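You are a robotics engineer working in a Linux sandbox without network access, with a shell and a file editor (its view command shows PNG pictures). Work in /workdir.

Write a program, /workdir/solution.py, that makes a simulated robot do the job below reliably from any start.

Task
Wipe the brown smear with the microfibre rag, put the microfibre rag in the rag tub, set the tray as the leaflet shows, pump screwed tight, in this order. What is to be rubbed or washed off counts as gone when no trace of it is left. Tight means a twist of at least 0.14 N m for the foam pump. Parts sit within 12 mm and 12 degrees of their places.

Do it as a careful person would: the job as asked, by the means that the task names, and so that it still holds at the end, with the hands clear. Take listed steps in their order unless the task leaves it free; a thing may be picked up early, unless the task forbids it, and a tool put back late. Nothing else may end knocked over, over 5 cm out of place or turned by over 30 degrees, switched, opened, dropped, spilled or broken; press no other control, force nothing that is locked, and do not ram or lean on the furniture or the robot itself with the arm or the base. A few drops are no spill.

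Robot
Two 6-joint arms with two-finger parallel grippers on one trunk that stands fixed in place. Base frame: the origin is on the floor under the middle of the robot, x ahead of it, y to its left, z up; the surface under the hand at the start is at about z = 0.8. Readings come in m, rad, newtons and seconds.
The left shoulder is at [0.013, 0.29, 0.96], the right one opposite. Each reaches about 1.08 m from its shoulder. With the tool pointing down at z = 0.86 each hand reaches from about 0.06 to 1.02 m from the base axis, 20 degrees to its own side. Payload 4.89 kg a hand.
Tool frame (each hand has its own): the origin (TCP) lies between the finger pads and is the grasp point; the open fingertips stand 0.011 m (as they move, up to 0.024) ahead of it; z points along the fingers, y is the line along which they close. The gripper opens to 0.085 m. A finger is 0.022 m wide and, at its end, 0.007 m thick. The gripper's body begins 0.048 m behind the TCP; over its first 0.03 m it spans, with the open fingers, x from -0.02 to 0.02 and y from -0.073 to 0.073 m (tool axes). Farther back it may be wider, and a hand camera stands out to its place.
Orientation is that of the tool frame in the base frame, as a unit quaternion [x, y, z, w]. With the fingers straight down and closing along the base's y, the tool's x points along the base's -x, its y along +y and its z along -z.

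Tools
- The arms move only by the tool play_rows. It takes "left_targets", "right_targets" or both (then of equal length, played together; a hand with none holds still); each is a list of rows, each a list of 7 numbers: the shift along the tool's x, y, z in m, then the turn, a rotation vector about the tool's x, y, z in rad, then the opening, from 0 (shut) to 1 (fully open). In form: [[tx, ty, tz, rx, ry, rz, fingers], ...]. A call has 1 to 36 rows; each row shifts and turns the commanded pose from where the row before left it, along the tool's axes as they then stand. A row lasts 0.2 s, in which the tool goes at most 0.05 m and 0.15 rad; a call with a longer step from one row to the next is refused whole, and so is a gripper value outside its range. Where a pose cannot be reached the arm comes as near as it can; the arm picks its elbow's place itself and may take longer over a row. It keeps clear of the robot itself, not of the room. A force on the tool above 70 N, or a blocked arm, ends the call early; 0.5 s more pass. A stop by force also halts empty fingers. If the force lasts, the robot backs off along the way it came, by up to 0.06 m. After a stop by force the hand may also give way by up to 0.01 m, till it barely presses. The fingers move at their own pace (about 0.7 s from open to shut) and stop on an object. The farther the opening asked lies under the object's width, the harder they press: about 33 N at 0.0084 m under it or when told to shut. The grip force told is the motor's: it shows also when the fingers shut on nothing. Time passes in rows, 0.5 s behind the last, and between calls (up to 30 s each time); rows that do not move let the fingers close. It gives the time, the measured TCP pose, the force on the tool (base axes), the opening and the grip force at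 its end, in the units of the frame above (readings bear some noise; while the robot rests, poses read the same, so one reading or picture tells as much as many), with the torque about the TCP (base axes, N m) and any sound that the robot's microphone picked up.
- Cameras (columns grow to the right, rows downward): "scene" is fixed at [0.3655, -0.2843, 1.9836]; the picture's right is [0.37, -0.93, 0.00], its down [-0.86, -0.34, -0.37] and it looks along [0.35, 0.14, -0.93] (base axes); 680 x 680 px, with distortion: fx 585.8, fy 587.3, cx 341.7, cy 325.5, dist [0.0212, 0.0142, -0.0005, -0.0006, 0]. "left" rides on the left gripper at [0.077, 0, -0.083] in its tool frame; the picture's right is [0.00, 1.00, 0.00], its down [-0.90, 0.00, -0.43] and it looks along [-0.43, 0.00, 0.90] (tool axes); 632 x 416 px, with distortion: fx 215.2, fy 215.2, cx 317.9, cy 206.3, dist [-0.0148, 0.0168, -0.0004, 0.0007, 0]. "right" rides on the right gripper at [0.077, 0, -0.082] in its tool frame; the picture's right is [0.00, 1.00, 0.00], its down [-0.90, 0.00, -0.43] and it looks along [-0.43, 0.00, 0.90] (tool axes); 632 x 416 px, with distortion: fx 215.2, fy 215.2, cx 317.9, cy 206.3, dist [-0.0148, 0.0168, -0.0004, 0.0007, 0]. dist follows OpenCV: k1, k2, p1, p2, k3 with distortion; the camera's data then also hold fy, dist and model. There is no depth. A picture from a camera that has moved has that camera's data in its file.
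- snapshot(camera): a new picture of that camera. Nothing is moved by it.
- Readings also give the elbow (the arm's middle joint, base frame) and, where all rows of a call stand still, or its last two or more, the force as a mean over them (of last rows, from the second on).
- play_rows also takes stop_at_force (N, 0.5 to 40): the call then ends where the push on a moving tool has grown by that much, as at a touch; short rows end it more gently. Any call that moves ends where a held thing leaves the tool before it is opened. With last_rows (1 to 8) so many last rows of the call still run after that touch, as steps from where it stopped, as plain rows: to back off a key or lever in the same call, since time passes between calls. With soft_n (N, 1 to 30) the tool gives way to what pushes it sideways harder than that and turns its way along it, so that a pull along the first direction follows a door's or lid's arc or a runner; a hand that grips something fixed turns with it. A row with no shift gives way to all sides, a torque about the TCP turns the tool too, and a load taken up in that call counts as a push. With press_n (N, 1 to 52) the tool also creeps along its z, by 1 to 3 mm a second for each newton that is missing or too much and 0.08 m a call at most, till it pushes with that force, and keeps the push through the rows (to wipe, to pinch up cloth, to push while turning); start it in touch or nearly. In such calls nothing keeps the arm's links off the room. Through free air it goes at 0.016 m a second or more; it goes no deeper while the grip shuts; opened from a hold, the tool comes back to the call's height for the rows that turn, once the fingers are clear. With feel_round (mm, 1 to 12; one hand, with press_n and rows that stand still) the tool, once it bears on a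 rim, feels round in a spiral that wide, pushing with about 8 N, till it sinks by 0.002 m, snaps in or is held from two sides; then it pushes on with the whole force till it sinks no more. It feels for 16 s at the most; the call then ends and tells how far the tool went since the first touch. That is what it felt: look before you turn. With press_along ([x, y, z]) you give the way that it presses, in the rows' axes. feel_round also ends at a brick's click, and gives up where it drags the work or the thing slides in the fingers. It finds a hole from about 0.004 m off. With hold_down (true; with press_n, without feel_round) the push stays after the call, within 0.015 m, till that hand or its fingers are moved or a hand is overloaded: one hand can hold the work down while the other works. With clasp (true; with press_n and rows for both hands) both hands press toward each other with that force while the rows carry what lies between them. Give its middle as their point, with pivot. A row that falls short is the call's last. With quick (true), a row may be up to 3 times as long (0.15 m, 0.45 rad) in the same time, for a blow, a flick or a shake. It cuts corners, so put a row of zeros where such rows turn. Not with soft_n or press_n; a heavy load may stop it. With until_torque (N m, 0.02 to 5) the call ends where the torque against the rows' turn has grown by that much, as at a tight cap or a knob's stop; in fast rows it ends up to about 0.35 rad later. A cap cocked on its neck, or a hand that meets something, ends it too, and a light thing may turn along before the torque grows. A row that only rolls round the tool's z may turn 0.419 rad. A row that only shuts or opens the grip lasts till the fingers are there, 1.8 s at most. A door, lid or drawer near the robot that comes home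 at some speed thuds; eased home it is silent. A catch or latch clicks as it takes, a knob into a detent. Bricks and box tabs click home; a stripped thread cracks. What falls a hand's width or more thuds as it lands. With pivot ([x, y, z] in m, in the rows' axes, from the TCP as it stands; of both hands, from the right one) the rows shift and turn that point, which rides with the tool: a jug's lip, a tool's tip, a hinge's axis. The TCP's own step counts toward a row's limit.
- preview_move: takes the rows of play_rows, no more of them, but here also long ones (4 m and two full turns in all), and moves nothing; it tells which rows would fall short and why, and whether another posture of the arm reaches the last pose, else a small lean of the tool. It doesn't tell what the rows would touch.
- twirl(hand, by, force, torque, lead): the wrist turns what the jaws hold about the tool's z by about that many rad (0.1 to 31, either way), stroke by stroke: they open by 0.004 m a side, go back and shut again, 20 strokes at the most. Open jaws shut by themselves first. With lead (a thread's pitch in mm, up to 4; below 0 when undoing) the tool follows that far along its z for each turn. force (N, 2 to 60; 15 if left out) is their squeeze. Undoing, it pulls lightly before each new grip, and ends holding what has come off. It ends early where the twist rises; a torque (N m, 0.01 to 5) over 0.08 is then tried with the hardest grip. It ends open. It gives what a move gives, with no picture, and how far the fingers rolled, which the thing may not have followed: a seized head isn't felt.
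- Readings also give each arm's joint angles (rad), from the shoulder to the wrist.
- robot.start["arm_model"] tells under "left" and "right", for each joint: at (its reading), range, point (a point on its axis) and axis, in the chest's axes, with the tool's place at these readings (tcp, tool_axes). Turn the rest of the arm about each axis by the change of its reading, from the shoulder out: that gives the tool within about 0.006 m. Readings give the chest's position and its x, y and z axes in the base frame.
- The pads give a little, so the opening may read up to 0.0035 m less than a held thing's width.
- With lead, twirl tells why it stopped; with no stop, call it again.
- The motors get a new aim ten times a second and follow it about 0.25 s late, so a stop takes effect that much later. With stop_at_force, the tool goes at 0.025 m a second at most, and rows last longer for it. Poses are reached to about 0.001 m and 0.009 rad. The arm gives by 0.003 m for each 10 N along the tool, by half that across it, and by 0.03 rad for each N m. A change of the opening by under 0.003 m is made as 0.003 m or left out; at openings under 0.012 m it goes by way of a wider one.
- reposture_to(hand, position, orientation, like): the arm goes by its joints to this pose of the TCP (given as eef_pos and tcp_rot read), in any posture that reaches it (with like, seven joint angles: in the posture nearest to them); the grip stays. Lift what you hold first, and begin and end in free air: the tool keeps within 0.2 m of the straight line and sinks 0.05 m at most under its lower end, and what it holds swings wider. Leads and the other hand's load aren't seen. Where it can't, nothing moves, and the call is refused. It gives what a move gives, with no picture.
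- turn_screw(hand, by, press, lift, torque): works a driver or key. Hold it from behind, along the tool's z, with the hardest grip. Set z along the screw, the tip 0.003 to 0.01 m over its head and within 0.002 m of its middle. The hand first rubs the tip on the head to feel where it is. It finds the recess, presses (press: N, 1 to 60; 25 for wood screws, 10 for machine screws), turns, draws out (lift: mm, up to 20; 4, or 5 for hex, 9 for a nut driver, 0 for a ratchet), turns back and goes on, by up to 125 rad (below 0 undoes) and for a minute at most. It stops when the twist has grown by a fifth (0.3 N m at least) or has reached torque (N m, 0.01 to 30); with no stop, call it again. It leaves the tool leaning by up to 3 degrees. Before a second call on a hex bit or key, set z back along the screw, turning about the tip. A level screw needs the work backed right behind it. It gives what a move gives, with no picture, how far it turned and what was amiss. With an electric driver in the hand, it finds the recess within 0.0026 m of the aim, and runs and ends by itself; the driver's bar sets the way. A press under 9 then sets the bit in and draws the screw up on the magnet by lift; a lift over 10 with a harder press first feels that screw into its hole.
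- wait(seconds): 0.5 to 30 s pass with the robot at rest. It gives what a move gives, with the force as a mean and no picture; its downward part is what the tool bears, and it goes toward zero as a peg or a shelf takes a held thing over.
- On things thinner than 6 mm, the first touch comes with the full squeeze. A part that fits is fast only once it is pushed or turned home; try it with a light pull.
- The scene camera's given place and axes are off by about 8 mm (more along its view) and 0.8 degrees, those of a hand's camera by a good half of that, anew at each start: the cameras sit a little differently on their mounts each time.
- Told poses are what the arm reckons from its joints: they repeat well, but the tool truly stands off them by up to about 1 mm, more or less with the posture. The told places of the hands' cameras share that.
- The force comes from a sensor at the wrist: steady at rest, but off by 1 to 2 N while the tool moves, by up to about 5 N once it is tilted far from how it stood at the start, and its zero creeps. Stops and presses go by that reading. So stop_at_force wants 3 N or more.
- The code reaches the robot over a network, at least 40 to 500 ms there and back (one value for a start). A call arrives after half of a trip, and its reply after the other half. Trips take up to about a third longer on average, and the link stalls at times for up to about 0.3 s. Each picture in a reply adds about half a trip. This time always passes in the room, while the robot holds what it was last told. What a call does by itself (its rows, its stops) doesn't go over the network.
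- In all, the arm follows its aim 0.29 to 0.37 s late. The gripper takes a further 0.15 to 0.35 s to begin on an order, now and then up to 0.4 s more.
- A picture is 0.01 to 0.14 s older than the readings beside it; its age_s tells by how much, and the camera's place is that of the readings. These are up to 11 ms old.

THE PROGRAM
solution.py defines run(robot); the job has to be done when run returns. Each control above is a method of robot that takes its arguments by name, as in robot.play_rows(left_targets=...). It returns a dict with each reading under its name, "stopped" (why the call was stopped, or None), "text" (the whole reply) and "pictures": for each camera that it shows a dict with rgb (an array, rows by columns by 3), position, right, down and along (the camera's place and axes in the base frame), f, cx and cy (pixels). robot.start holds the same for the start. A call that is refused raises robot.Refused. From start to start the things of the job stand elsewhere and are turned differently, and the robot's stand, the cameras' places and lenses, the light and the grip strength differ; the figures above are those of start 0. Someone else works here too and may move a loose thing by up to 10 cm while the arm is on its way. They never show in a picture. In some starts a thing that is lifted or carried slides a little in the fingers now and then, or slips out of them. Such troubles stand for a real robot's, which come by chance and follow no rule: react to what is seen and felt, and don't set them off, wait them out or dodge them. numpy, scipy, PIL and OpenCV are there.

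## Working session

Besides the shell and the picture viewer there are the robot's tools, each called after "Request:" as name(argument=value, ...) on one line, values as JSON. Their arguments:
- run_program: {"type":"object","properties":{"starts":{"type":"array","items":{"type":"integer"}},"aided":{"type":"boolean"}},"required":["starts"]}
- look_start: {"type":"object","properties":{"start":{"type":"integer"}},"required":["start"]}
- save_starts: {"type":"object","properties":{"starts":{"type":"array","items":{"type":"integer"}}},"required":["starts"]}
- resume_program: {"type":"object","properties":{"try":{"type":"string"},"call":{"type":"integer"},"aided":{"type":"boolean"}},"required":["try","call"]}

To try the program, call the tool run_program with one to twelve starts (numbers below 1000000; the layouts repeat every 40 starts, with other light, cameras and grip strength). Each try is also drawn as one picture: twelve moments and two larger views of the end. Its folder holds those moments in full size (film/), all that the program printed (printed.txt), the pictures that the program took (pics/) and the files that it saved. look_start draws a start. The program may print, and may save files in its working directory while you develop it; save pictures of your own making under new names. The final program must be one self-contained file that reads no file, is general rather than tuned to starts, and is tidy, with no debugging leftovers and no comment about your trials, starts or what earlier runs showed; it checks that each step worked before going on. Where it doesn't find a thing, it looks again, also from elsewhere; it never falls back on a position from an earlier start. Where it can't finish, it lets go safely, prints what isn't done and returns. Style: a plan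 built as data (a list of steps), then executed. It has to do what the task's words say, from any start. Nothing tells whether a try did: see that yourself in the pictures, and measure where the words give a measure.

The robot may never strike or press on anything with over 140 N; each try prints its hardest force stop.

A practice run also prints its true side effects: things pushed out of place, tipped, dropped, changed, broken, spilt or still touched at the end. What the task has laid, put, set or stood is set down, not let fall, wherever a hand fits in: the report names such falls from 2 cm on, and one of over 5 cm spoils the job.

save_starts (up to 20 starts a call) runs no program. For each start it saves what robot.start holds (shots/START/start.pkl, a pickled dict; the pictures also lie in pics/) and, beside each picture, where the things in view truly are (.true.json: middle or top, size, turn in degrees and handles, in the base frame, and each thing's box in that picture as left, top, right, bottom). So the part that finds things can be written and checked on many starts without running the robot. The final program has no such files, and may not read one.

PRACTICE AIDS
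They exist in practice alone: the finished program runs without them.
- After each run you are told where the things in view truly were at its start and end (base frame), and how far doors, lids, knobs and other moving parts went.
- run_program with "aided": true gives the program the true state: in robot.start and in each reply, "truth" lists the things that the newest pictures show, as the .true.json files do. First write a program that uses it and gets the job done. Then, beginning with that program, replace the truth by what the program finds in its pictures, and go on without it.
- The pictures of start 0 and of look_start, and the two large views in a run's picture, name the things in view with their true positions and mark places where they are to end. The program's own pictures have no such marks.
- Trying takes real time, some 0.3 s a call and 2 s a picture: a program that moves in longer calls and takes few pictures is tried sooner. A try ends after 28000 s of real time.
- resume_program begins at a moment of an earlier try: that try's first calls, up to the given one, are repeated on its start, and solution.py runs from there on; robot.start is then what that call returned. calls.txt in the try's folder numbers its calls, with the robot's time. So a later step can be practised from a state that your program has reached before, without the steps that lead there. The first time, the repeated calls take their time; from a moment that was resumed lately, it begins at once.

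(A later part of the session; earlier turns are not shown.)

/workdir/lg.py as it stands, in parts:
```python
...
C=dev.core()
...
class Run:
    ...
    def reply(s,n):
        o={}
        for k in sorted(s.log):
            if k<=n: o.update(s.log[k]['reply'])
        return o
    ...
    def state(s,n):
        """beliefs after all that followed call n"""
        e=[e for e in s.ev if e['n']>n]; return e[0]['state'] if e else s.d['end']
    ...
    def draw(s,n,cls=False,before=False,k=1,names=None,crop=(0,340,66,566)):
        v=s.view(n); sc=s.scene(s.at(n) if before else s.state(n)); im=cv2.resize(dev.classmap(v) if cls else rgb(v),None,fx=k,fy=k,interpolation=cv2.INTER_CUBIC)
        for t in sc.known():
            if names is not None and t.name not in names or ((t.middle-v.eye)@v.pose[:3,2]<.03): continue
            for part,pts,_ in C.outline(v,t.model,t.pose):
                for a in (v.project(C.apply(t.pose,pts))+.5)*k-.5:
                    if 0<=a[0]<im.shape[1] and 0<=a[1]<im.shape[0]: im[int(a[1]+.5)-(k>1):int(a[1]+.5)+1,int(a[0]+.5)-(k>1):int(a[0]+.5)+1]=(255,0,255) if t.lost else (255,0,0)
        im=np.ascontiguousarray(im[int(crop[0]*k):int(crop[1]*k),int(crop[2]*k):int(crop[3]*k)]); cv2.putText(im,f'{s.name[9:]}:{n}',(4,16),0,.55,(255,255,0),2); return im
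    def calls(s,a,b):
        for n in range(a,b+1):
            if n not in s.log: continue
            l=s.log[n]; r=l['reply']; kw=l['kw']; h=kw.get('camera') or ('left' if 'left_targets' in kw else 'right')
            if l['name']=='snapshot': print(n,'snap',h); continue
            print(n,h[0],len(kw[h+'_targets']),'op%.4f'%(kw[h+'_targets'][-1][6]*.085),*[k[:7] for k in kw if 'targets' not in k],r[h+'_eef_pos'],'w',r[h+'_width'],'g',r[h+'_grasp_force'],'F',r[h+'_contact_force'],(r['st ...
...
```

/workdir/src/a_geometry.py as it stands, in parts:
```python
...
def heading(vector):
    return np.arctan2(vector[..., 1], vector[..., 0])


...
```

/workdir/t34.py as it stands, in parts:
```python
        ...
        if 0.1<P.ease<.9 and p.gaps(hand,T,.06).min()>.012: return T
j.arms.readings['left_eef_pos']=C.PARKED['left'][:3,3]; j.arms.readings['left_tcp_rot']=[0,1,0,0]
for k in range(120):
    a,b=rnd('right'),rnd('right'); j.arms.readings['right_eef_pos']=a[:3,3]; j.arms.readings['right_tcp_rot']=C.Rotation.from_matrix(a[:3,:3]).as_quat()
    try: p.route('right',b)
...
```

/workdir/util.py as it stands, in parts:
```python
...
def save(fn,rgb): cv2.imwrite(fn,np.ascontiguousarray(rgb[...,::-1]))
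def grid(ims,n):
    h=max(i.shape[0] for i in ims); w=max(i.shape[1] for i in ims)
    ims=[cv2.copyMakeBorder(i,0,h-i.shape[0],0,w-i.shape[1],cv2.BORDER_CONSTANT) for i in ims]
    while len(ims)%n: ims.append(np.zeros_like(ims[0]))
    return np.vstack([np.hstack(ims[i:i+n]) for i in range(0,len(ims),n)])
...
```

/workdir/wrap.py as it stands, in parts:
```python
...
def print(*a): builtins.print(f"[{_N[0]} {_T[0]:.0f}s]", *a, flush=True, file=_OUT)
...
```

```bash
cd /workdir && cat src/e_arms.py; cat > t40.py <<'E'
from lg import *
R=Run('031_start1213')
R.calls(122,165)
for n in range(157,166):
    r=R.reply(n); print(n,r['left_eef_pos'],r['left_tcp_rot'],r['left_joint angles'],r['left_elbow'], r['right_eef_pos'])
print(R.log[160]['reply'].get('text'))
E
OMP_NUM_THREADS=1 python t40.py
```

```text
# ------------------------------------------------------------------ arms

SIDE = {"left": 1.0, "right": -1.0}
UPPER_ARM, FOREARM, WRIST_ASIDE, WRIST_AHEAD, HAND_LENGTH = 0.425, 0.392, 0.134, 0.1, 0.2421
FULL_OPENING, ROLL_LIMIT = 0.085, 3.0
ROW_SHIFT, ROW_TURN, MOST_ROWS = 0.045, 0.14, 36
DOWN = spin("y", np.pi)

# Balls that fill the hand: x, y, z, radius, and the share of a fingertip's place that they add.
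FINGER_BALLS = np.array(
    [(x, .004, z, .0045, 1) for x in (-.0068, 0, .0068) for z in (-.0042, -.012, -.02)]
    + [(x * side, y, z, r, share) for side in (-1, 1) for x, y, z, r, share in (
        (.004, .008, -.03, .008, 1), (.004, .016, -.048, .014, 1), (.012, .01, -.058, .009, .5),
        (.004, .041, -.061, .014, .5))]
    + [(0, .027, -.069, .022, 0), (0, .053, -.069, .022, 0)])
BODY_BALLS = np.array([(0, 0, -.069, .022), (.082, 0, -.094, .027), (.05, 0, -.11, .022),
                       (-.047, 0, -.092, .02), (-.047, 0, -.108, .02),
                       (0, 0, -.1, .043), (0, 0, -.145, .043), (0, 0, -.19, .043), (0, 0, -HAND_LENGTH, .058)])
ARM_RADII = np.repeat([0.062, 0.055, 0.055, 0.05], [4, 7, 2, 1])
BALL_RADII = np.concatenate([FINGER_BALLS[:, 3], FINGER_BALLS[:, 3], BODY_BALLS[:, 3], ARM_RADII])
IN_OWN_PICTURE = slice(2 * len(FINGER_BALLS) + 1)


def other(hand):
    return HANDS[1 - HANDS.index(hand)]


def fingertip(width):
    """How far ahead of the TCP the fingers end at this opening."""
    return np.sqrt(0.0575 ** 2 - (width / 2 - 0.0057) ** 2) - 0.033


def hand_balls(width):
    """The centres of the hand's balls in the tool's frame."""
    tip = np.stack(np.broadcast_arrays(0.0, width / 2, fingertip(width)), -1)
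    finger = FINGER_BALLS[:, :3] + FINGER_BALLS[:, 4:] * tip[..., None, :]
    body = np.broadcast_to(BODY_BALLS[:, :3], finger.shape[:-2] + (len(BODY_BALLS), 3))
    return np.concatenate([finger, finger * [1, -1, 1], body], -2)


class Posture:
    """How an arm stands, elbow up, for each of a batch of tool poses.

    `ease` is below 0 where the arm cannot take the pose, and 1 where it is far from all limits.
    """

    def __init__(self, hand, tools):
        self.side, self.tools = SIDE[hand], tools
        self.shoulder = np.array([0.06, 0.42 * self.side, 0.96])
        self.wrist = tools[..., :3, 3] - HAND_LENGTH * tools[..., :3, 2]
        flat = norm((self.wrist - self.shoulder)[..., :2]).clip(0.15)
        pan = heading(self.wrist - self.shoulder) + self.side * np.arcsin(WRIST_ASIDE / flat)
        self.ahead = np.stack([np.cos(pan), np.sin(pan), 0 * pan], -1)
        self.aside = np.cross(UP, self.ahead)
        sideways = np.einsum("...i,...ij->...j", self.aside, tools[..., :3, :3])
        self.pitch = np.arctan2(-np.sum(self.ahead * tools[..., :3, 2], -1), -tools[..., 2, 2])
        self.roll = np.arctan2(sideways[..., 0], sideways[..., 1])
        self.out = np.sqrt(flat ** 2 - WRIST_ASIDE ** 2) - WRIST_AHEAD * np.cos(self.pitch)
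        self.rise = self.wrist[..., 2] - self.shoulder[2] + WRIST_AHEAD * np.sin(self.pitch)
        self.span = np.hypot(self.out, self.rise)
        self.ease = np.minimum.reduce([
            (0.811 - self.span) / 0.03, (flat - 0.25) / 0.05, (ROLL_LIMIT - np.abs(self.roll)) / 0.3,
            (0.95 - np.abs(sideways[..., 2])) / 0.1, (1.5 - np.abs(self.pitch)) / 0.2,
            (1.4 - np.abs(pan)) / 0.2, (self.wrist[..., 0] - 0.22) / 0.05]).clip(max=1)

    def balls(self, width):
        """The centres of the balls that fill the hand and the arm."""
        cosine = (self.span ** 2 + UPPER_ARM ** 2 - FOREARM ** 2) / (2 * UPPER_ARM * self.span)
        slope = (np.arctan2(self.rise, self.out) + np.arccos(cosine.clip(-1, 1)))[..., None]
        elbow = self.shoulder + UPPER_ARM * (np.cos(slope) * self.ahead + np.sin(slope) * UP)
        end = self.shoulder + self.out[..., None] * self.ahead + self.rise[..., None] * UP
        inward = -self.side * WRIST_ASIDE * self.aside
        arm = ([self.shoulder + inward + (elbow - self.shoulder) * k / 4 for k in range(1, 5)]
               + [elbow + (end - elbow) * k / 6 for k in range(7)]
               + [end + inward / 2, end + inward, (end + inward + self.wrist) / 2])
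        return np.concatenate([apply(self.tools, hand_balls(width)), np.stack(arm, -2)], -2)


def paced(way, pace=ROW_SHIFT):
    """Poses along a way, one row apart, from its first to its last."""
    cost = np.r_[0, np.cumsum(np.maximum(norm(np.diff(way[:, :3, 3], axis=0)) / pace,
                                         norm(turn_of(inverse(way[:-1]) @ way[1:])) / ROW_TURN) + 1e-6)]
    places = np.interp(np.linspace(0, cost[-1], int(cost[-1]) + 2), cost, np.arange(len(way)))
    legs = places.astype(int).clip(max=len(way) - 2)
    return np.array([between(way[k], way[k + 1], [place - k])[0] for k, place in zip(legs, places)])


class Arms:
    """The robot's controls, in terms of poses, with its latest readings."""

    def __init__(self, robot):
        self.robot, self.readings = robot, dict(robot.start)
        self.opening = {hand: min(self.width(hand), FULL_OPENING) for hand in HANDS}
        self.cameras = {}

    def tool(self, hand):
        return pose(self.readings[hand + "_eef_pos"], Rotation.from_quat(self.readings[hand + "_tcp_rot"]).as_rotvec())

    def width(self, hand):
        return self.readings[hand + "_width"]

    def grips(self, hand):
        """Whether something keeps the fingers from the opening that they were asked for."""
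        return self.width(hand) > self.opening[hand] + 0.0015

    def torque(self, hand):
        return np.array(self.readings[hand + "_ft_torque"])

    def balls(self, hand):
        return Posture(hand, self.tool(hand)).balls(np.clip(self.width(hand), 0, FULL_OPENING))

    def follow(self, hand, poses, **options):
        """Play the rows that lead from each pose to the next. Gives why they were stopped, or None."""
        steps = inverse(poses[:-1]) @ poses[1:]
        rows = np.c_[steps[:, :3, 3], turn_of(steps), np.full(len(steps), self.opening[hand] / FULL_OPENING)]
        for k in range(0, len(rows), MOST_ROWS):
            self.readings.update(self.robot.play_rows(**{hand + "_targets": rows[k:k + MOST_ROWS].tolist()}, **options))
            if self.readings["stopped"]:
                return self.readings["stopped"]
        return None

    def go(self, hand, *targets, pace=ROW_SHIFT, **options):
        """Move in straight lines through the target poses."""
        ends = [self.tool(hand), *targets]
        legs = [paced(np.array(pair), pace)[1:] for pair in zip(ends, targets)]
        return self.follow(hand, np.concatenate([ends[:1], *legs]), **options)

    def set_fingers(self, hand, width, rows=1, **options):
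        self.opening[hand] = float(np.clip(width, 0.0, FULL_OPENING))
        return self.follow(hand, np.array([np.eye(4)] * (rows + 1)), **options)

    def view(self, hand):
        """Take a picture, in which what the robot hides counts as unseen."""
        self.readings.update(self.robot.snapshot(camera=hand))
        picture, tool = self.readings["pictures"][hand], self.tool(hand)
        if hand not in self.cameras:
            self.cameras[hand] = Camera(picture, tool)
        return View(self.cameras[hand], picture, tool, np.vstack([
            np.c_[self.balls(hand), BALL_RADII][IN_OWN_PICTURE],
            np.c_[self.balls(other(hand)), BALL_RADII + 0.005]]))
122 snap right
123 r 3 op0.0626 [0.9931, -0.4268, 0.8977] w 0.0624 g 0.1 F [0.3, -0.2, -0.4] 
124 r 13 op0.0626 stop_at [1.006, -0.4127, 0.8359] w 0.0624 g 0.0 F [0.2, 0.4, -0.9] 
125 r 1 op0.0246 [1.0059, -0.4127, 0.836] w 0.0364 g 39.6 F [0.2, 0.2, -0.5] 
126 r 3 op0.0246 [1.0065, -0.4132, 0.8762] w 0.0364 g 39.2 F [0.3, -0.5, -1.1] 
127 snap right
128 r 1 op0.0246 [1.0049, -0.4118, 0.8597] w 0.0364 g 39.2 F [0.5, -0.2, -0.6] 
129 snap right
130 r 3 op0.0246 [1.0049, -0.412, 0.8431] w 0.0364 g 39.6 F [0.4, 0.2, -0.7] 
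131 r 12 op0.0246 stop_at [1.006, -0.4117, 0.8362] w 0.0364 g 39.9 F [0.6, 0.0, 0.8] stopped in row 7 (right hand): the force on the tool changed by as muc
132 r 1 op0.0624 [1.006, -0.4118, 0.8361] w 0.062 g 0.1 F [0.6, -0.4, -0.7] 
133 r 4 op0.0624 [0.9901, -0.4318, 0.9171] w 0.062 g 0.1 F [0.1, 0.0, -1.2] 
134 snap right
135 r 16 op0.0624 [0.9921, -0.3914, 0.9444] w 0.062 g 0.0 F [-0.3, -0.7, 0.2] 
136 snap right
137 r 8 op0.0624 [0.9848, -0.4198, 0.9417] w 0.062 g 0.1 F [-0.1, -0.2, -0.6] 
138 snap right
139 r 19 op0.0624 [0.9323, -0.272, 0.9425] w 0.062 g 0.1 F [-0.6, -1.5, 1.1] 
140 snap right
141 r 12 op0.0583 [0.9741, -0.4403, 0.9101] w 0.058 g 0.0 F [0.0, -0.5, 0.0] 
142 snap right
143 r 3 op0.0583 [0.9783, -0.4353, 0.8909] w 0.058 g 0.0 F [-0.6, -0.9, -0.3] 
144 r 13 op0.0583 stop_at [1.0028, -0.4138, 0.8346] w 0.058 g 0.1 F [0.3, -0.6, -0.9] 
145 r 1 op0.0246 [1.0028, -0.4138, 0.8347] w 0.0369 g 39.9 F [0.3, -0.1, -0.4] 
146 r 3 op0.0246 [1.0028, -0.4137, 0.8748] w 0.0369 g 40.3 F [-0.1, -0.5, -1.6] 
147 snap right
148 r 36 op0.0246 [0.6548, -0.188, 1.0471] w 0.0369 g 40.1 F [1.6, 1.5, -1.1] 
149 r 3 op0.0246 [0.7236, -0.122, 1.0608] w 0.0369 g 39.8 F [1.7, 1.7, -1.9] 
150 snap right
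151 l 11 op0.0500 [0.6634, -0.0897, 1.1396] w 0.0504 g 0.0 F [-0.3, -0.5, -1.0] 
152 snap left
153 l 11 op0.0500 [0.33, 0.2504, 1.1191] w 0.0504 g 0.2 F [0.0, -0.3, 0.5] 
154 r 3 op0.0246 [0.7248, -0.1219, 1.0443] w 0.0369 g 39.9 F [1.4, 1.3, -1.9] 
155 r 30 op0.0246 stop_at [0.7251, -0.1219, 0.9359] w 0.0364 g 39.9 F [1.5, 2.2, -0.3] stopped in row 28 (right hand): the force on the tool changed by as mu
156 r 1 op0.0624 [0.725, -0.1219, 0.936] w 0.0624 g 0.2 F [1.8, 2.1, -1.5] 
157 r 4 op0.0624 [0.7631, -0.1916, 0.9646] w 0.0624 g 0.1 F [1.0, 2.1, -1.6] 
158 snap right
159 r 17 op0.0624 [0.3623, -0.4212, 1.1216] w 0.0624 g 0.0 F [0.8, 0.6, -0.8] 
160 l 14 op0.0800 [0.5675, -0.0633, 0.974] w 0.0804 g 0.1 F [0.4, -1.6, -1.0] stopped in row 12 (left hand): the arm was blocked (arm near the robot
161 r 1 op0.0624 [0.3597, -0.4191, 1.1199] w 0.0624 g 0.0 F [1.0, 0.1, -1.0] 
162 l 4 op0.0800 [0.5942, -0.0979, 0.9572] w 0.08 g 0.1 F [0.2, -0.9, -0.9] 
163 l 3 op0.0800 [0.5943, -0.0981, 0.9572] w 0.08 g 0.0 F [0.1, -0.8, -1.1] 
164 l 3 op0.0800 [0.5943, -0.0981, 0.9571] w 0.08 g 0.1 F [-0.1, -0.8, -1.0] 
165 l 11 op0.0800 [0.3307, 0.251, 1.1188] w 0.08 g 0.0 F [0.4, -0.9, 0.0] 
157 [0.3302, 0.2504, 1.1194] [0.002, 1.0, 0.0, 0.0] [0.126, -0.494, 0.0, 1.997, 1.503, 1.571, 0.124] [-0.1411, 0.4379, 1.334] [0.7631, -0.1916, 0.9646]
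158 [0.3302, 0.2504, 1.1194] [0.002, 1.0, 0.0, 0.0] [0.126, -0.494, 0.0, 1.997, 1.503, 1.571, 0.124] [-0.1411, 0.4379, 1.334] [0.7631, -0.1916, 0.9646]
159 [0.3301, 0.2505, 1.1194] [0.002, 1.0, 0.0, 0.0] [0.126, -0.494, 0.0, 1.997, 1.501, 1.571, 0.124] [-0.141, 0.439, 1.334] [0.3623, -0.4212, 1.1216]
160 [0.5675, -0.0633, 0.974] [-0.18, 0.876, 0.092, 0.438] [0.831, 0.576, 0.0, 1.646, 2.632, 2.429, 1.047] [0.211, 0.244, 1.3171] [0.3625, -0.4224, 1.1216]
161 [0.567, -0.0613, 0.9737] [-0.18, 0.877, 0.093, 0.436] [0.829, 0.574, 0.0, 1.646, 2.623, 2.426, 1.049] [0.2111, 0.2449, 1.3171] [0.3597, -0.4191, 1.1199]
162 [0.5942, -0.0979, 0.9572] [-0.195, 0.847, 0.114, 0.482] [0.86, 0.73, 0.0, 1.484, 2.609, 2.555, 1.1] [0.239, 0.201, 1.2771] [0.3597, -0.4187, 1.12]
163 [0.5943, -0.0981, 0.9572] [-0.196, 0.846, 0.114, 0.482] [0.86, 0.73, 0.0, 1.485, 2.613, 2.555, 1.098] [0.239, 0.2001, 1.277] [0.3597, -0.4187, 1.12]
164 [0.5943, -0.0981, 0.9571] [-0.196, 0.846, 0.114, 0.482] [0.86, 0.73, 0.0, 1.485, 2.613, 2.555, 1.098] [0.239, 0.2001, 1.277] [0.3597, -0.4187, 1.12]
165 [0.3307, 0.251, 1.1188] [0.002, 1.0, -0.002, 0.003] [0.122, -0.499, 0.0, 2.0, 1.508, 1.567, 0.117] [-0.1431, 0.438, 1.3329] [0.3597, -0.4185, 1.1198]
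time: 362.3
left_eef_pos: [0.5675, -0.0633, 0.974]
left_tcp_rot: [-0.18, 0.876, 0.092, 0.438]
left_contact_force: [0.4, -1.6, -1.0]
left_ft_torque: [0.18, -0.03, 0.21]
left_width: 0.0804
left_grasp_force: 0.1
left_joint angles: [0.831, 0.576, 0.0, 1.646, 2.632, 2.429, 1.047]
left_elbow: [0.211, 0.244, 1.3171]
right_eef_pos: [0.3625, -0.4224, 1.1216]
right_tcp_rot: [-0.001, 1.0, 0.001, -0.002]
right_contact_force: [2.1, 0.1, -0.8]
right_ft_torque: [-0.07, 0.26, 0.01]
right_width: 0.0624
right_grasp_force: 0.1
right_joint angles: [-0.461, -0.539, 0.0, 2.009, 1.468, 1.573, -0.463]
right_elbow: [-0.1318, -0.3171, 1.3248]
left joints allow a turn about the tool's z of: [4.014, -1.92]
chest position: [0.0003, -0.0012, 0.9601]
chest axes: [[1.0, -0.0005, -0.0004], [0.0005, 1.0, 0.0011], [0.0004, -0.0011, 1.0]]
stops so far: 1
stopped in row 12 (left hand): the arm was blocked (arm near the robot's body); the commanded pose is now the measured one
```

View /workdir/runs/031_start1204/film.png

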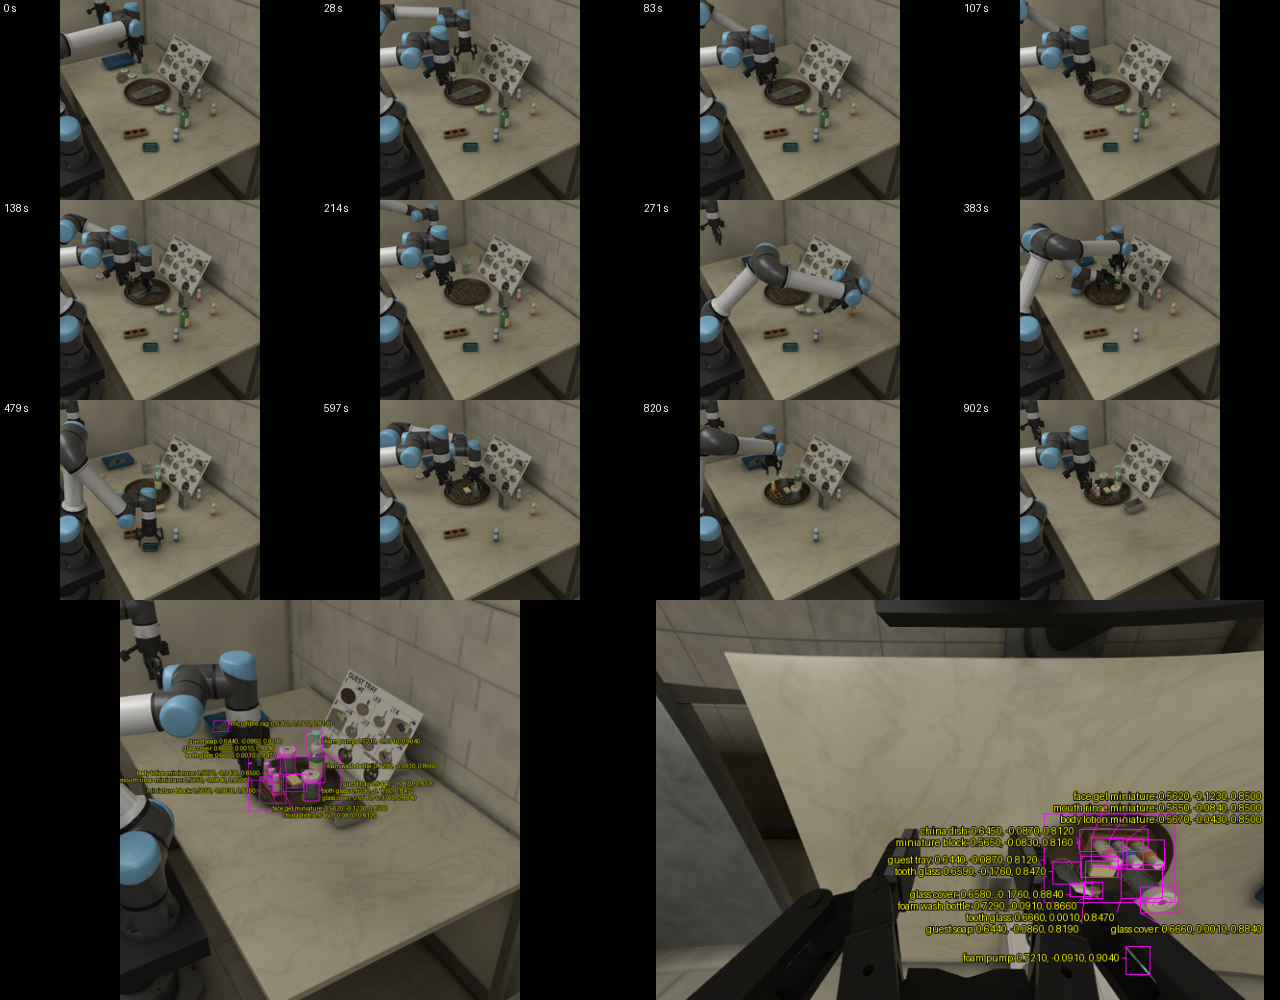

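```bash
cd /workdir && cat > t41.py <<'E'
from lg import *
R=Run('031_start1204')
R.calls(355,396)
ns=[n for n in R.log if R.log[n]['name']=='snapshot' and n>=355]
print(ns)
st=R.state(380)
print({k:(np.round(v['pose'][:3,3],3),round(float(np.degrees(C.heading(v['pose'][:3,0]))))) for k,v in st['things'].items() if k in('stand','leaflet','pink miniature')})
save('v/a.png',grid([R.draw(n,names=['stand','leaflet','pink miniature']) for n in ns[4:13]],3))
E
OMP_NUM_THREADS=1 python t41.py; grep -n "stand" src/b_models.py src/f_scene.py
```

```text
355 snap right
356 r 12 op0.0526 [0.5756, -0.5686, 0.9574] w 0.0525 g 0.0 F [1.7, -0.4, -0.5] 
357 snap right
358 r 3 op0.0526 [0.5952, -0.5598, 0.953] w 0.0525 g 0.2 F [1.4, -0.9, -0.4] 
359 snap right
360 r 3 op0.0526 [0.5759, -0.5682, 0.9563] w 0.0525 g 0.0 F [1.6, -0.5, -0.3] 
361 snap right
362 r 8 op0.0530 [0.5631, -0.5685, 0.9515] w 0.0525 g 0.0 F [0.3, -0.8, -0.1] 
363 snap right
364 r 3 op0.0530 [0.5626, -0.5683, 0.9313] w 0.0525 g 0.1 F [0.4, -1.2, -0.2] 
365 r 14 op0.0530 stop_at [0.5623, -0.5683, 0.8652] w 0.0525 g 0.1 F [0.3, -0.7, 0.1] 
366 r 1 op0.0180 [0.5623, -0.5683, 0.8653] w 0.0266 g 24.0 F [0.6, -0.4, 0.1] 
367 r 3 op0.0180 [0.5626, -0.5684, 0.9052] w 0.0266 g 24.0 F [0.4, -1.3, -0.6] 
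368 snap right
369 r 13 op0.0180 [0.5615, -0.0827, 0.9202] w 0.0266 g 24.3 F [0.4, -0.7, -0.7] 
370 snap right
371 r 3 op0.0180 [0.565, -0.0835, 0.902] w 0.0266 g 23.9 F [0.4, -0.5, -0.3] 
372 r 19 op0.0180 stop_at [0.5653, -0.0837, 0.874] w 0.0266 g 24.3 F [0.5, -1.1, 1.0] stopped in row 15 (right hand): the force on the tool changed by as mu
373 r 1 op0.0526 [0.5653, -0.0837, 0.874] w 0.0525 g 0.0 F [0.5, -1.3, 0.5] 
374 r 4 op0.0526 [0.5646, -0.0836, 0.9589] w 0.0525 g 0.0 F [0.5, -1.4, 0.3] 
375 snap right
376 r 18 op0.0526 [0.8882, -0.4431, 0.8708] w 0.0525 g 0.0 F [-0.4, 0.0, -4.6] 
377 snap right
378 r 11 op0.0530 [0.8912, -0.3465, 0.9513] w 0.0525 g 0.0 F [0.2, -0.3, -1.2] 
379 snap right
380 r 3 op0.0530 [0.8904, -0.3426, 0.9313] w 0.0525 g 0.1 F [-0.1, -0.9, -0.7] 
381 r 13 op0.0530 stop_at [0.8889, -0.3317, 0.8678] w 0.0525 g 0.0 F [0.1, -0.8, -0.6] 
382 r 1 op0.0180 [0.8889, -0.3319, 0.8675] w 0.0266 g 24.1 F [0.2, -0.6, -0.4] 
383 r 3 op0.0180 [0.8894, -0.3317, 0.9069] w 0.0266 g 24.6 F [-0.2, -0.9, -1.6] 
384 snap right
385 r 14 op0.0180 [0.5625, -0.1248, 0.9229] w 0.0266 g 24.8 F [-0.3, -0.1, -1.0] 
386 snap right
387 r 3 op0.0180 [0.563, -0.1259, 0.9057] w 0.0266 g 24.7 F [-0.4, -1.0, -0.9] 
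388 r 20 op0.0180 stop_at [0.5618, -0.1251, 0.8766] w 0.0266 g 24.1 F [0.1, -0.7, 0.3] stopped in row 16 (right hand): the force on the tool changed by as mu
389 r 1 op0.0526 [0.5618, -0.1251, 0.8766] w 0.0529 g 0.0 F [0.1, -0.8, -0.7] 
390 r 4 op0.0526 [0.5614, -0.1387, 0.9606] w 0.0529 g 0.0 F [0.0, -0.2, -1.2] 
391 snap right
392 r 5 op0.0526 [0.619, -0.0432, 1.0439] w 0.0529 g 0.1 F [-0.5, -1.1, 0.0] 
393 snap right
394 r 10 op0.0526 [0.5682, -0.2185, 0.9955] w 0.0529 g 0.0 F [-1.4, 0.4, -2.7] 
395 snap right
396 r 16 op0.0526 [0.3593, -0.4197, 1.1194] w 0.0529 g 0.0 F [0.7, -0.6, -0.4] 
[355, 357, 359, 361, 363, 368, 370, 375, 377, 379, 384, 386, 391, 393, 395]
{'leaflet': (array([ 0.838, -0.077,  0.801]), -2), 'stand': (array([0.735, 0.063, 0.8  ]), -36), 'pink miniature': (array([ 0.89 , -0.33 ,  0.839]), 8)}
src/b_models.py:157:    "stand": Model("steel", [box("steel white card murk", low, high) for low, high in (
src/f_scene.py:149:        """Find the counter's four edges; walls stand at the far one and the left one."""
src/f_scene.py:169:        for thing in self.known([*but, self["stand"], self["leaflet"]]):
src/f_scene.py:239:        if thing.name == "stand":
```

View /workdir/v/a.png

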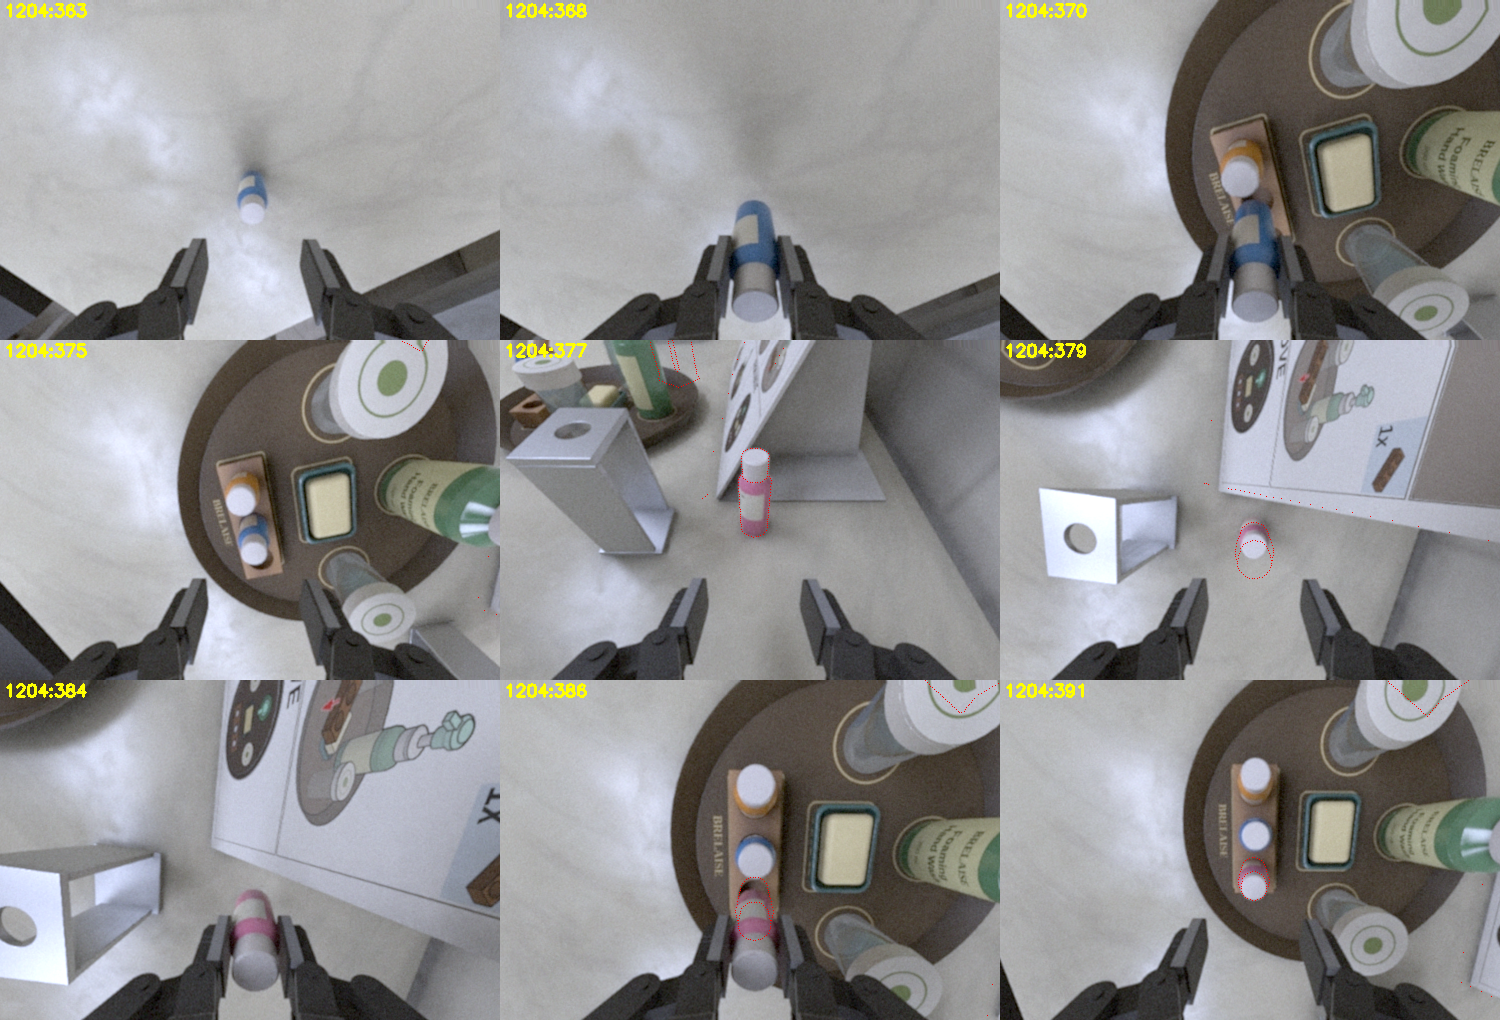

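```bash
cd /workdir && cat src/f_scene.py; sed -n 150,165p src/b_models.py
```

```text
# ------------------------------------------------------------------ the scene

FAR, RAG_SWEEP = 0.04, 0.08
DOUBTFUL, CONVINCING, SMEAR_FITS = 0.0, 0.3, 0.45
HEAD = 0.152 * UP
SLIDING, WIDE_REACHES = freedom([0.008, 0.008, 0], [0, 0, 0.18]), (10, 7, 5, 3, 2, 2)
GRID_STEP = 0.003
GRID = np.stack([*np.meshgrid(np.arange(0.15, 1.4, GRID_STEP), np.arange(-1.05, 0.85, GRID_STEP), indexing="ij")], -1)


class Thing:
    """A thing of the job: where it is believed to be, and what is known of its label.

    It is `lost` when a picture has shown that it is no longer there.
    """

    def __init__(self, name, kind):
        self.name, self.kind, self.model = name, kind, MODELS[kind]
        self.pose, self.lost = None, True
        self.riders = []
        self.reaches = WIDE_REACHES if self.model.reach > 0.1 else (5, 3, 2, 2)
        self.votes = np.zeros(len(ROUND))

    def __str__(self):
        return "the " + self.name

    @property
    def middle(self):
        return self.model.middle(self.pose)

    @property
    def upright(self):
        return lean(self.pose) < 0.35

    @property
    def rests(self):
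        """The ways in which it may be set down: upright if it is, or else in any way that it can lie."""
        return self.model.rests[1:] if self.kind == "pump" else self.model.rests[:1 if self.upright else None]

    def move_to(self, where):
        """Believe the thing, with all that rides on it, to have been moved to a new pose."""
        for rider in self.riders:
            rider.move_to(where @ inverse(self.pose) @ rider.pose)
        self.pose, self.lost = where, False

    def play(self, views=1):
        """The motions by which the believed pose may be wrong.

        Things slide and turn where they rest. A cover may sit cocked on its glass.
        The pump may lie anyhow, but that takes two views to tell.
        """
        if self.kind == "cover" and self.pose[2, 3] > COUNTER + 0.04:
            return freedom(0.003, [0.15, 0.15, 0])
        if self.kind == "pump" and views > 1:
            return freedom(0.004, [0.1, 0.1, 0], self.pose[:3, :3])
        turns = self.model.symmetry > 1 or self.model.reach > 0.1 or not self.upright
        return freedom([0.004, 0.004, 0], [0, 0, turns * min(0.15, 0.006 / self.model.reach)])

    def find_front(self, evidence):
        """Add what the views show of the label or nozzle to what was seen before, and turn the pose to it."""
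        if not self.model.label and self.kind != "pump":
            return
        for entry in evidence:
            votes = (label_votes if self.model.label else nozzle_votes)(entry, self.pose)
            self.votes = self.votes + votes * (0.2 / norm(entry.view.eye - self.middle)) ** 2
        turn = front_of(self.votes)[0] - np.pi
        self.pose, self.votes = self.pose @ spin("z", turn), np.roll(self.votes, -round(turn / ROUND[1]))


class Scene:
    """All that is known of the counter and the things on it."""

    def __init__(self, kinds):
        self.things = {name: Thing(name, kind) for name, kind in kinds.items()}
        self.low, self.high = np.array([0.2, -1.0]), np.array([1.2, 0.8])
        self.smear = np.zeros((0, 2))

    def __getitem__(self, name):
        return self.things[name]

    def known(self, but=()):
        return [thing for thing in self.things.values() if thing.pose is not None and thing not in but]

    def on_counter(self, points, inset=0.0):
        x, y, low, high = points[..., 0], points[..., 1], self.low + inset, self.high - inset
        return (x > low[0]) & (x < high[0]) & (y > low[1]) & (y < high[1])

    def solids(self, but=()):
        return [(part, thing.pose) for thing in self.known(but) for part in thing.model.solids]

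    def gaps(self, centres, radii, but=()):
        """For each set of balls, how far it stays from the counter, the walls and each thing."""
        found = [centres[..., 2] - COUNTER, self.high[0] - centres[..., 0], self.high[1] - centres[..., 1]]
        found = [(gap - radii).min(-1) for gap in found]
        for thing in self.known(but):
            gap = np.broadcast_to(radii + FAR, centres.shape[:-1]).copy()
            near = norm(centres - thing.middle) < thing.model.reach + gap
            local = apply(inverse(thing.pose), centres[near])
            gap[near] = np.min([part.distance(local) for part in thing.model.solids], axis=0)
            found.append((gap - radii).min(-1))
        return np.stack(found, -1).clip(max=FAR)

    def plan_view(self, views, picture, level=COUNTER, but=None):
        """The mean over the views of `picture(view)` at the grid's points, where it is seen."""
        points = np.concatenate([GRID, np.full(GRID.shape[:2] + (1,), level)], -1)
        screens = [] if but is None else self.solids(but)
        total, weight = 0.0, 1e-3
        for view in views:
            pixels = view.project(points)
            seen = sampled((~(view.unseen | covered(view, screens, 3))).astype(np.float32), pixels) > 0.99
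            seen = seen / norm(points - view.eye) ** 3
            total, weight = total + seen * sampled(picture(view), pixels), weight + seen
        return total / weight, weight > 0.1

    def patch_of(self, views, paints, level, but):
        """The grid's points in the largest patch that has these paints."""
        chance = self.plan_view(views, lambda view: view.chance(paints), level, but)[0]
        inside = (chance > 0.4) & self.on_counter(GRID, 0.02)
        inside = cv2.morphologyEx(inside.astype(np.uint8), cv2.MORPH_OPEN, np.ones((3, 3)))
        count, patches = cv2.connectedComponents(cv2.dilate(inside, np.ones((5, 5))))
        sizes = np.bincount(patches[inside > 0], minlength=count + 1)
        return GRID[(patches == sizes.argmax()) & (inside > 0)]

    def locate_smear(self, views):
        """Lay the smear's outline where the counter is darker within it than round it. Gives how well it fits."""
        dark, seen = self.plan_view(views, lambda view: view.shade.clip(0, 0.4) * view.chance(GROUND), but=())
        corners = (SMEAR_OUTLINE[:, ::-1] / GRID_STEP + 40.5).astype(np.int32)
        shape = cv2.fillConvexPoly(np.zeros((81, 81), np.float32), corners, 1)
        rim = cv2.dilate(shape, np.ones((13, 13))) - shape
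        darker = (dark / 0.2 - 1) * (seen & self.on_counter(GRID, 0.04))
        fit = cv2.filter2D(darker, -1, shape / shape.sum() - rim / rim.sum())
        centre = GRID.reshape(-1, 2)[fit.argmax()]
        if fit.max() > SMEAR_FITS:
            self.smear = centre + (np.argwhere(shape) - 40) * GRID_STEP
        return fit.max()

    def traces(self, view):
        """The points on and round the smear's place that look darker than the counter next to them."""
        shade = view.shade.clip(0)
        spots = cv2.morphologyEx(shade, cv2.MORPH_TOPHAT, np.ones((35, 35))) > 0.11
        spots &= ~(view.unseen | covered(view, self.solids(), 5))
        spots = cv2.morphologyEx(spots.astype(np.uint8), cv2.MORPH_OPEN, np.ones((2, 3)))
        points = view.on_level(view.camera.pixels[spots > 0], COUNTER)[:, :2]
        return points[cdist(points, self.smear[::3]).min(1) < 0.008]

    def measure_counter(self, views):
        """Find the counter's four edges; walls stand at the far one and the left one."""
        rises = np.zeros((2,) + GRID.shape[:2])
        for view in views:
            light, seen = self.plan_view([view], lambda view: view.light)
            seen = cv2.erode(seen.astype(np.uint8), np.ones((5, 5)))
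            rises += seen * np.clip(np.gradient(blurred(light, 1.0)), -0.04, 0.04)
        for axis, places, splits in ((0, GRID[:, 0, 0], (0.5, 1.0)), (1, GRID[0, :, 1], (-0.6, 0.45))):
            rise = rises[axis].sum(1 - axis)
            self.low[axis] = places[np.argmax(rise * (places < splits[0]))]
            self.high[axis] = places[np.argmin(rise * (places > splits[1]))]

    def agreement(self, thing, view):
        """How well a view from near and above bears out the believed pose, and how much of the thing it would show."""
        pixel, sight = view.project(thing.middle), view.eye - thing.middle
        if norm(sight) > min(0.5, 2 * sight[2]) or np.any((pixel < 0) | (pixel > view.camera.shape[::-1])):
            return 0.0, 0.0
        return np.ravel(scores(self.evidence(thing, [view], thing.pose), thing.pose[None]))

    def review(self, view, but=()):
        """Check the things of the job against a new view, and follow those that were moved."""
        for thing in self.known([*but, self["stand"], self["leaflet"]]):
            score, sight = self.agreement(thing, view)
            if sight > 0.6 and (thing.lost or score < DOUBTFUL
                                and backing(self.evidence(thing, [view], thing.pose), thing.pose) < UNBACKED):
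                self.track(thing, view)

    def locate(self, thing, views, tumbled=False):
        """Search the views for a thing, also where it was, and say whether it is found."""
        where, score = self.search(thing, views, tumbled=tumbled)
        hinted = bool(score > CONVINCING / 2)
        starts = [where] * hinted + [thing.pose] * (thing.pose is not None)
        if starts:
            thing.move_to(starts[0])
            evidence = self.evidence(thing, views, thing.pose)
            where, backed = best_fit(evidence, starts, thing.play(len(views)), thing.reaches)
            found = score > CONVINCING or backed > (UNBACKED if hinted else WELL_BACKED)
            thing.move_to(where if found else starts[-1])
            thing.lost, thing.votes = not found, np.zeros(len(ROUND))
            thing.find_front(evidence)
        return not thing.lost

    def rivals(self, thing):
        """The things that may hide a thing or take up its place. The pump may lie across flat ones."""
        return [rival for rival in self.known([thing, self["tray"]])
                if not rival.lost and (thing.kind != "pump" or rival.middle[2] > COUNTER + 0.02)]

    def evidence(self, thing, views, where=None):
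        """The views' evidence of a thing, less what other things would hide of it in a pose, or else anywhere."""
        def hides(part, place, eye):
            return where is None or (norm((place @ part.middle)[:3, 3] - eye) < norm(thing.model.middle(where) - eye)
                                     and apply(place, part.corners)[:, 2].max() > thing.model.middle(where)[2])

        parts = [(part, rival.pose) for rival in self.rivals(thing) for part in rival.model.solids]
        found = []
        for view in views:
            masked = covered(view, [entry for entry in parts if hides(*entry, view.eye)])
            if thing.kind in ("pump", "bottle"):
                masked &= view.chance([thing.model.key]) < 0.5
            if where is None:
                masked |= ~self.on_counter(view.on_level(view.camera.pixels, COUNTER))
            found.append(Evidence(view, thing.model, masked, 0.3 * (where is None)))
        return found

    def plausible(self, thing, poses):
        """Whether the thing would be on the counter in these poses, and not inside another."""
        middles = thing.model.middle(poses)
        if thing.name == "leaflet":
            return self.on_counter(middles) & (poses[:, 0, 0] > 0.85) & (poses[:, 0, 3] > self["tray"].middle[0])
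        harmless = self.known(self.rivals(thing))
        return self.on_counter(middles) & (self.gaps(middles[:, None], 0.005, harmless).min(-1) > 0)

    def search(self, thing, views, within=np.inf, tumbled=False):
        """Look for a thing in the views, within a distance of where it was. Gives its pose and score."""
        model, evidence = thing.model, self.evidence(thing, views)
        tumbled |= thing.name == "pump"

        def allowed(poses):
            near = thing.pose is None or norm((model.middle(poses) - thing.middle)[:, :2]) < within
            return self.plausible(thing, poses) & near

        rests = model.rests if tumbled else model.rests[:1]
        poses = np.concatenate([proposals(entry, rests, COUNTER, 3000 // len(views)) for entry in evidence])
        poses = poses[allowed(poses)]
        if not len(poses):
            return None, -1.0
        size = 0.004 + 0.08 * model.reach
        where = climb(evidence, poses[::1 + len(poses) // 800], freedom([size, size, 0], [0, 0, 0.3]), allowed)
        tray = self["tray"]
        if thing is not tray and norm((model.middle(where) - tray.middle)[:2]) < 0.14:
            where = shift(z=TRAY_FLOOR) @ where
        if thing.name == "stand":
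            where = best_fit(evidence, where @ spin("z", ROUND[:90:9]), SLIDING, WIDE_REACHES)[0]
        elif thing is tray:
            where = marks_aligned(views, where)
        elif thing.name != "pump" and lean(where) > 0.35:
            turned = nudged(where, [0, 0, 0, 0, 0, np.pi], model.centre)
            starts = [start @ shift(z=0.012 * k) for k in (0, -1, 1, -2, 2) for start in (where, turned)]
            where = best_fit(self.evidence(thing, views, where), starts, SLIDING, WIDE_REACHES)[0]
        elif thing.name == "pump" and len(views) > 1:
            head = where[:3, :3] @ HEAD + where[:3, 3]
            heads = head + np.multiply.outer(np.linspace(-0.03, 0.1, 14), views[-1].eye - head)[:, None]
            turns = Rotation.random(150, rng=RANDOM).as_rotvec()
            poses = np.concatenate([[where], (pose(heads, turns) @ pose(-HEAD)).reshape(-1, 4, 4)])
            where = climb(evidence, poses, freedom(0.005, 0.2), lambda p: model.lowest(p) > COUNTER - 0.004, 9)
        return where, scores(evidence, where[None])[0][0]

    def track(self, thing, view, glimpse=0.0):
        """Follow a thing that should be about where it was, and say whether it is still known.

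        A view that would show less of it than the share `glimpse` is not enough to give it up.
        """
        evidence, start = self.evidence(thing, [view], thing.pose), thing.pose
        sight = scores(evidence, start[None])[1][0]
        if sight < 0.15 or (thing.lost and thing.kind == "pump"):
            return not thing.lost

        def starts():
            yield start
            yield climb(evidence, start[None].repeat(6, 0), 2 * thing.play())
            where, score = self.search(thing, [view], within=0.14)
            if score > CONVINCING:
                yield where

        where, backed = best_fit(evidence, starts(), thing.play(), thing.reaches, 0.2 * (not thing.lost))
        moved = norm(thing.model.middle(where) - thing.middle)
        if backed < (WELL_BACKED if thing.lost or moved > 0.012 else UNBACKED):
            thing.lost = thing.lost or sight > glimpse
            return not thing.lost
        if moved > 0.012:
            print(f"{thing} is {moved:.3f} m from where it was")
            thing.move_to(where)
            thing.votes = np.zeros(len(ROUND))
        thing.pose, thing.lost = where, moved > 0.012 and thing.kind == "pump"
        thing.find_front(evidence)
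        return not thing.lost

    def track_in_hand(self, thing, views):
        """Measure how a held thing sits. It is only taken to have slid or turned where that fits clearly better.

        The first view is that of the hand which holds it.
        """
        evidence, tool, reaches = [Evidence(view, thing.model) for view in views], views[0].tool, (6, 4, 3, 2)
        where, backed = best_fit(evidence, [thing.pose], freedom([0.0015, 0.0015, 0], 0), reaches)
        slides = RANDOM.normal(size=(24, 6)) @ freedom([0.006, 0, 0.006], [0, 0.15, 0], tool[:3, :3]).T
        slides *= np.linspace(0, 1.5, len(slides))[:, None]
        starts = nudged(thing.pose, slides, apply(inverse(thing.pose), tool[None, :3, 3])[0])
        askew = 0.005 if len(views) == 1 else 0.02
        play = freedom([0.002, 0.0006, 0.002], [askew, 0.03, askew], tool[:3, :3])
        slid, better = best_fit(evidence, starts, play, reaches, 0.2)
        if max(backed, better) > UNBACKED:
            thing.move_to(slid if better > backed + 0.07 * (thing.kind != "pump") else where)
            thing.find_front(evidence)
        Part("blue", [(0, .008), (.044, .015)], (.099, .059), wall=.007),
        Part("blue", [(0, .008), (.004, .008)], (.099, .059), role="bulk")], symmetry=2, count=400),
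    "leaflet": Model("white", [
        box("white", (0, -.211, 0), (.003, .211, .309), spin("y", 0.515)),
        box("white card steel counter", (.006, -.211, 0), (.19, .211, .002), role="bulk"),
        box("white card steel counter", (0, -.211, 0), (.002, .211, .268), shift(.188) @ spin("y", -0.13), "bulk")],
        symmetry=1, count=900),
    "stand": Model("steel", [box("steel white card murk", low, high) for low, high in (
        ((-.0245, -.0275, .099), (.0245, .0275, .102)), ((-.0245, -.0275, 0), (.0245, -.0245, .102)),
        ((-.0245, .0245, 0), (.0245, .0275, .102)), ((-.0295, -.0295, 0), (.0295, .0295, .003)))], symmetry=2),
    "bottle": Model("green", [
        Part("green label", [(0, .0247), (.003, .027), (.087, .027), (.0964, .0246), (.1056, .015)]),
        Part("green", [(.1056, .0141), (.1245, .0141)], wall=.003)],
        symmetry=1, rests=[LYING], label=(.027, .016, .078, 109.5)),
    "pump": Model("mint", [
        Part("tube glass", [(0, .0022), (.07, .0022)]),
```

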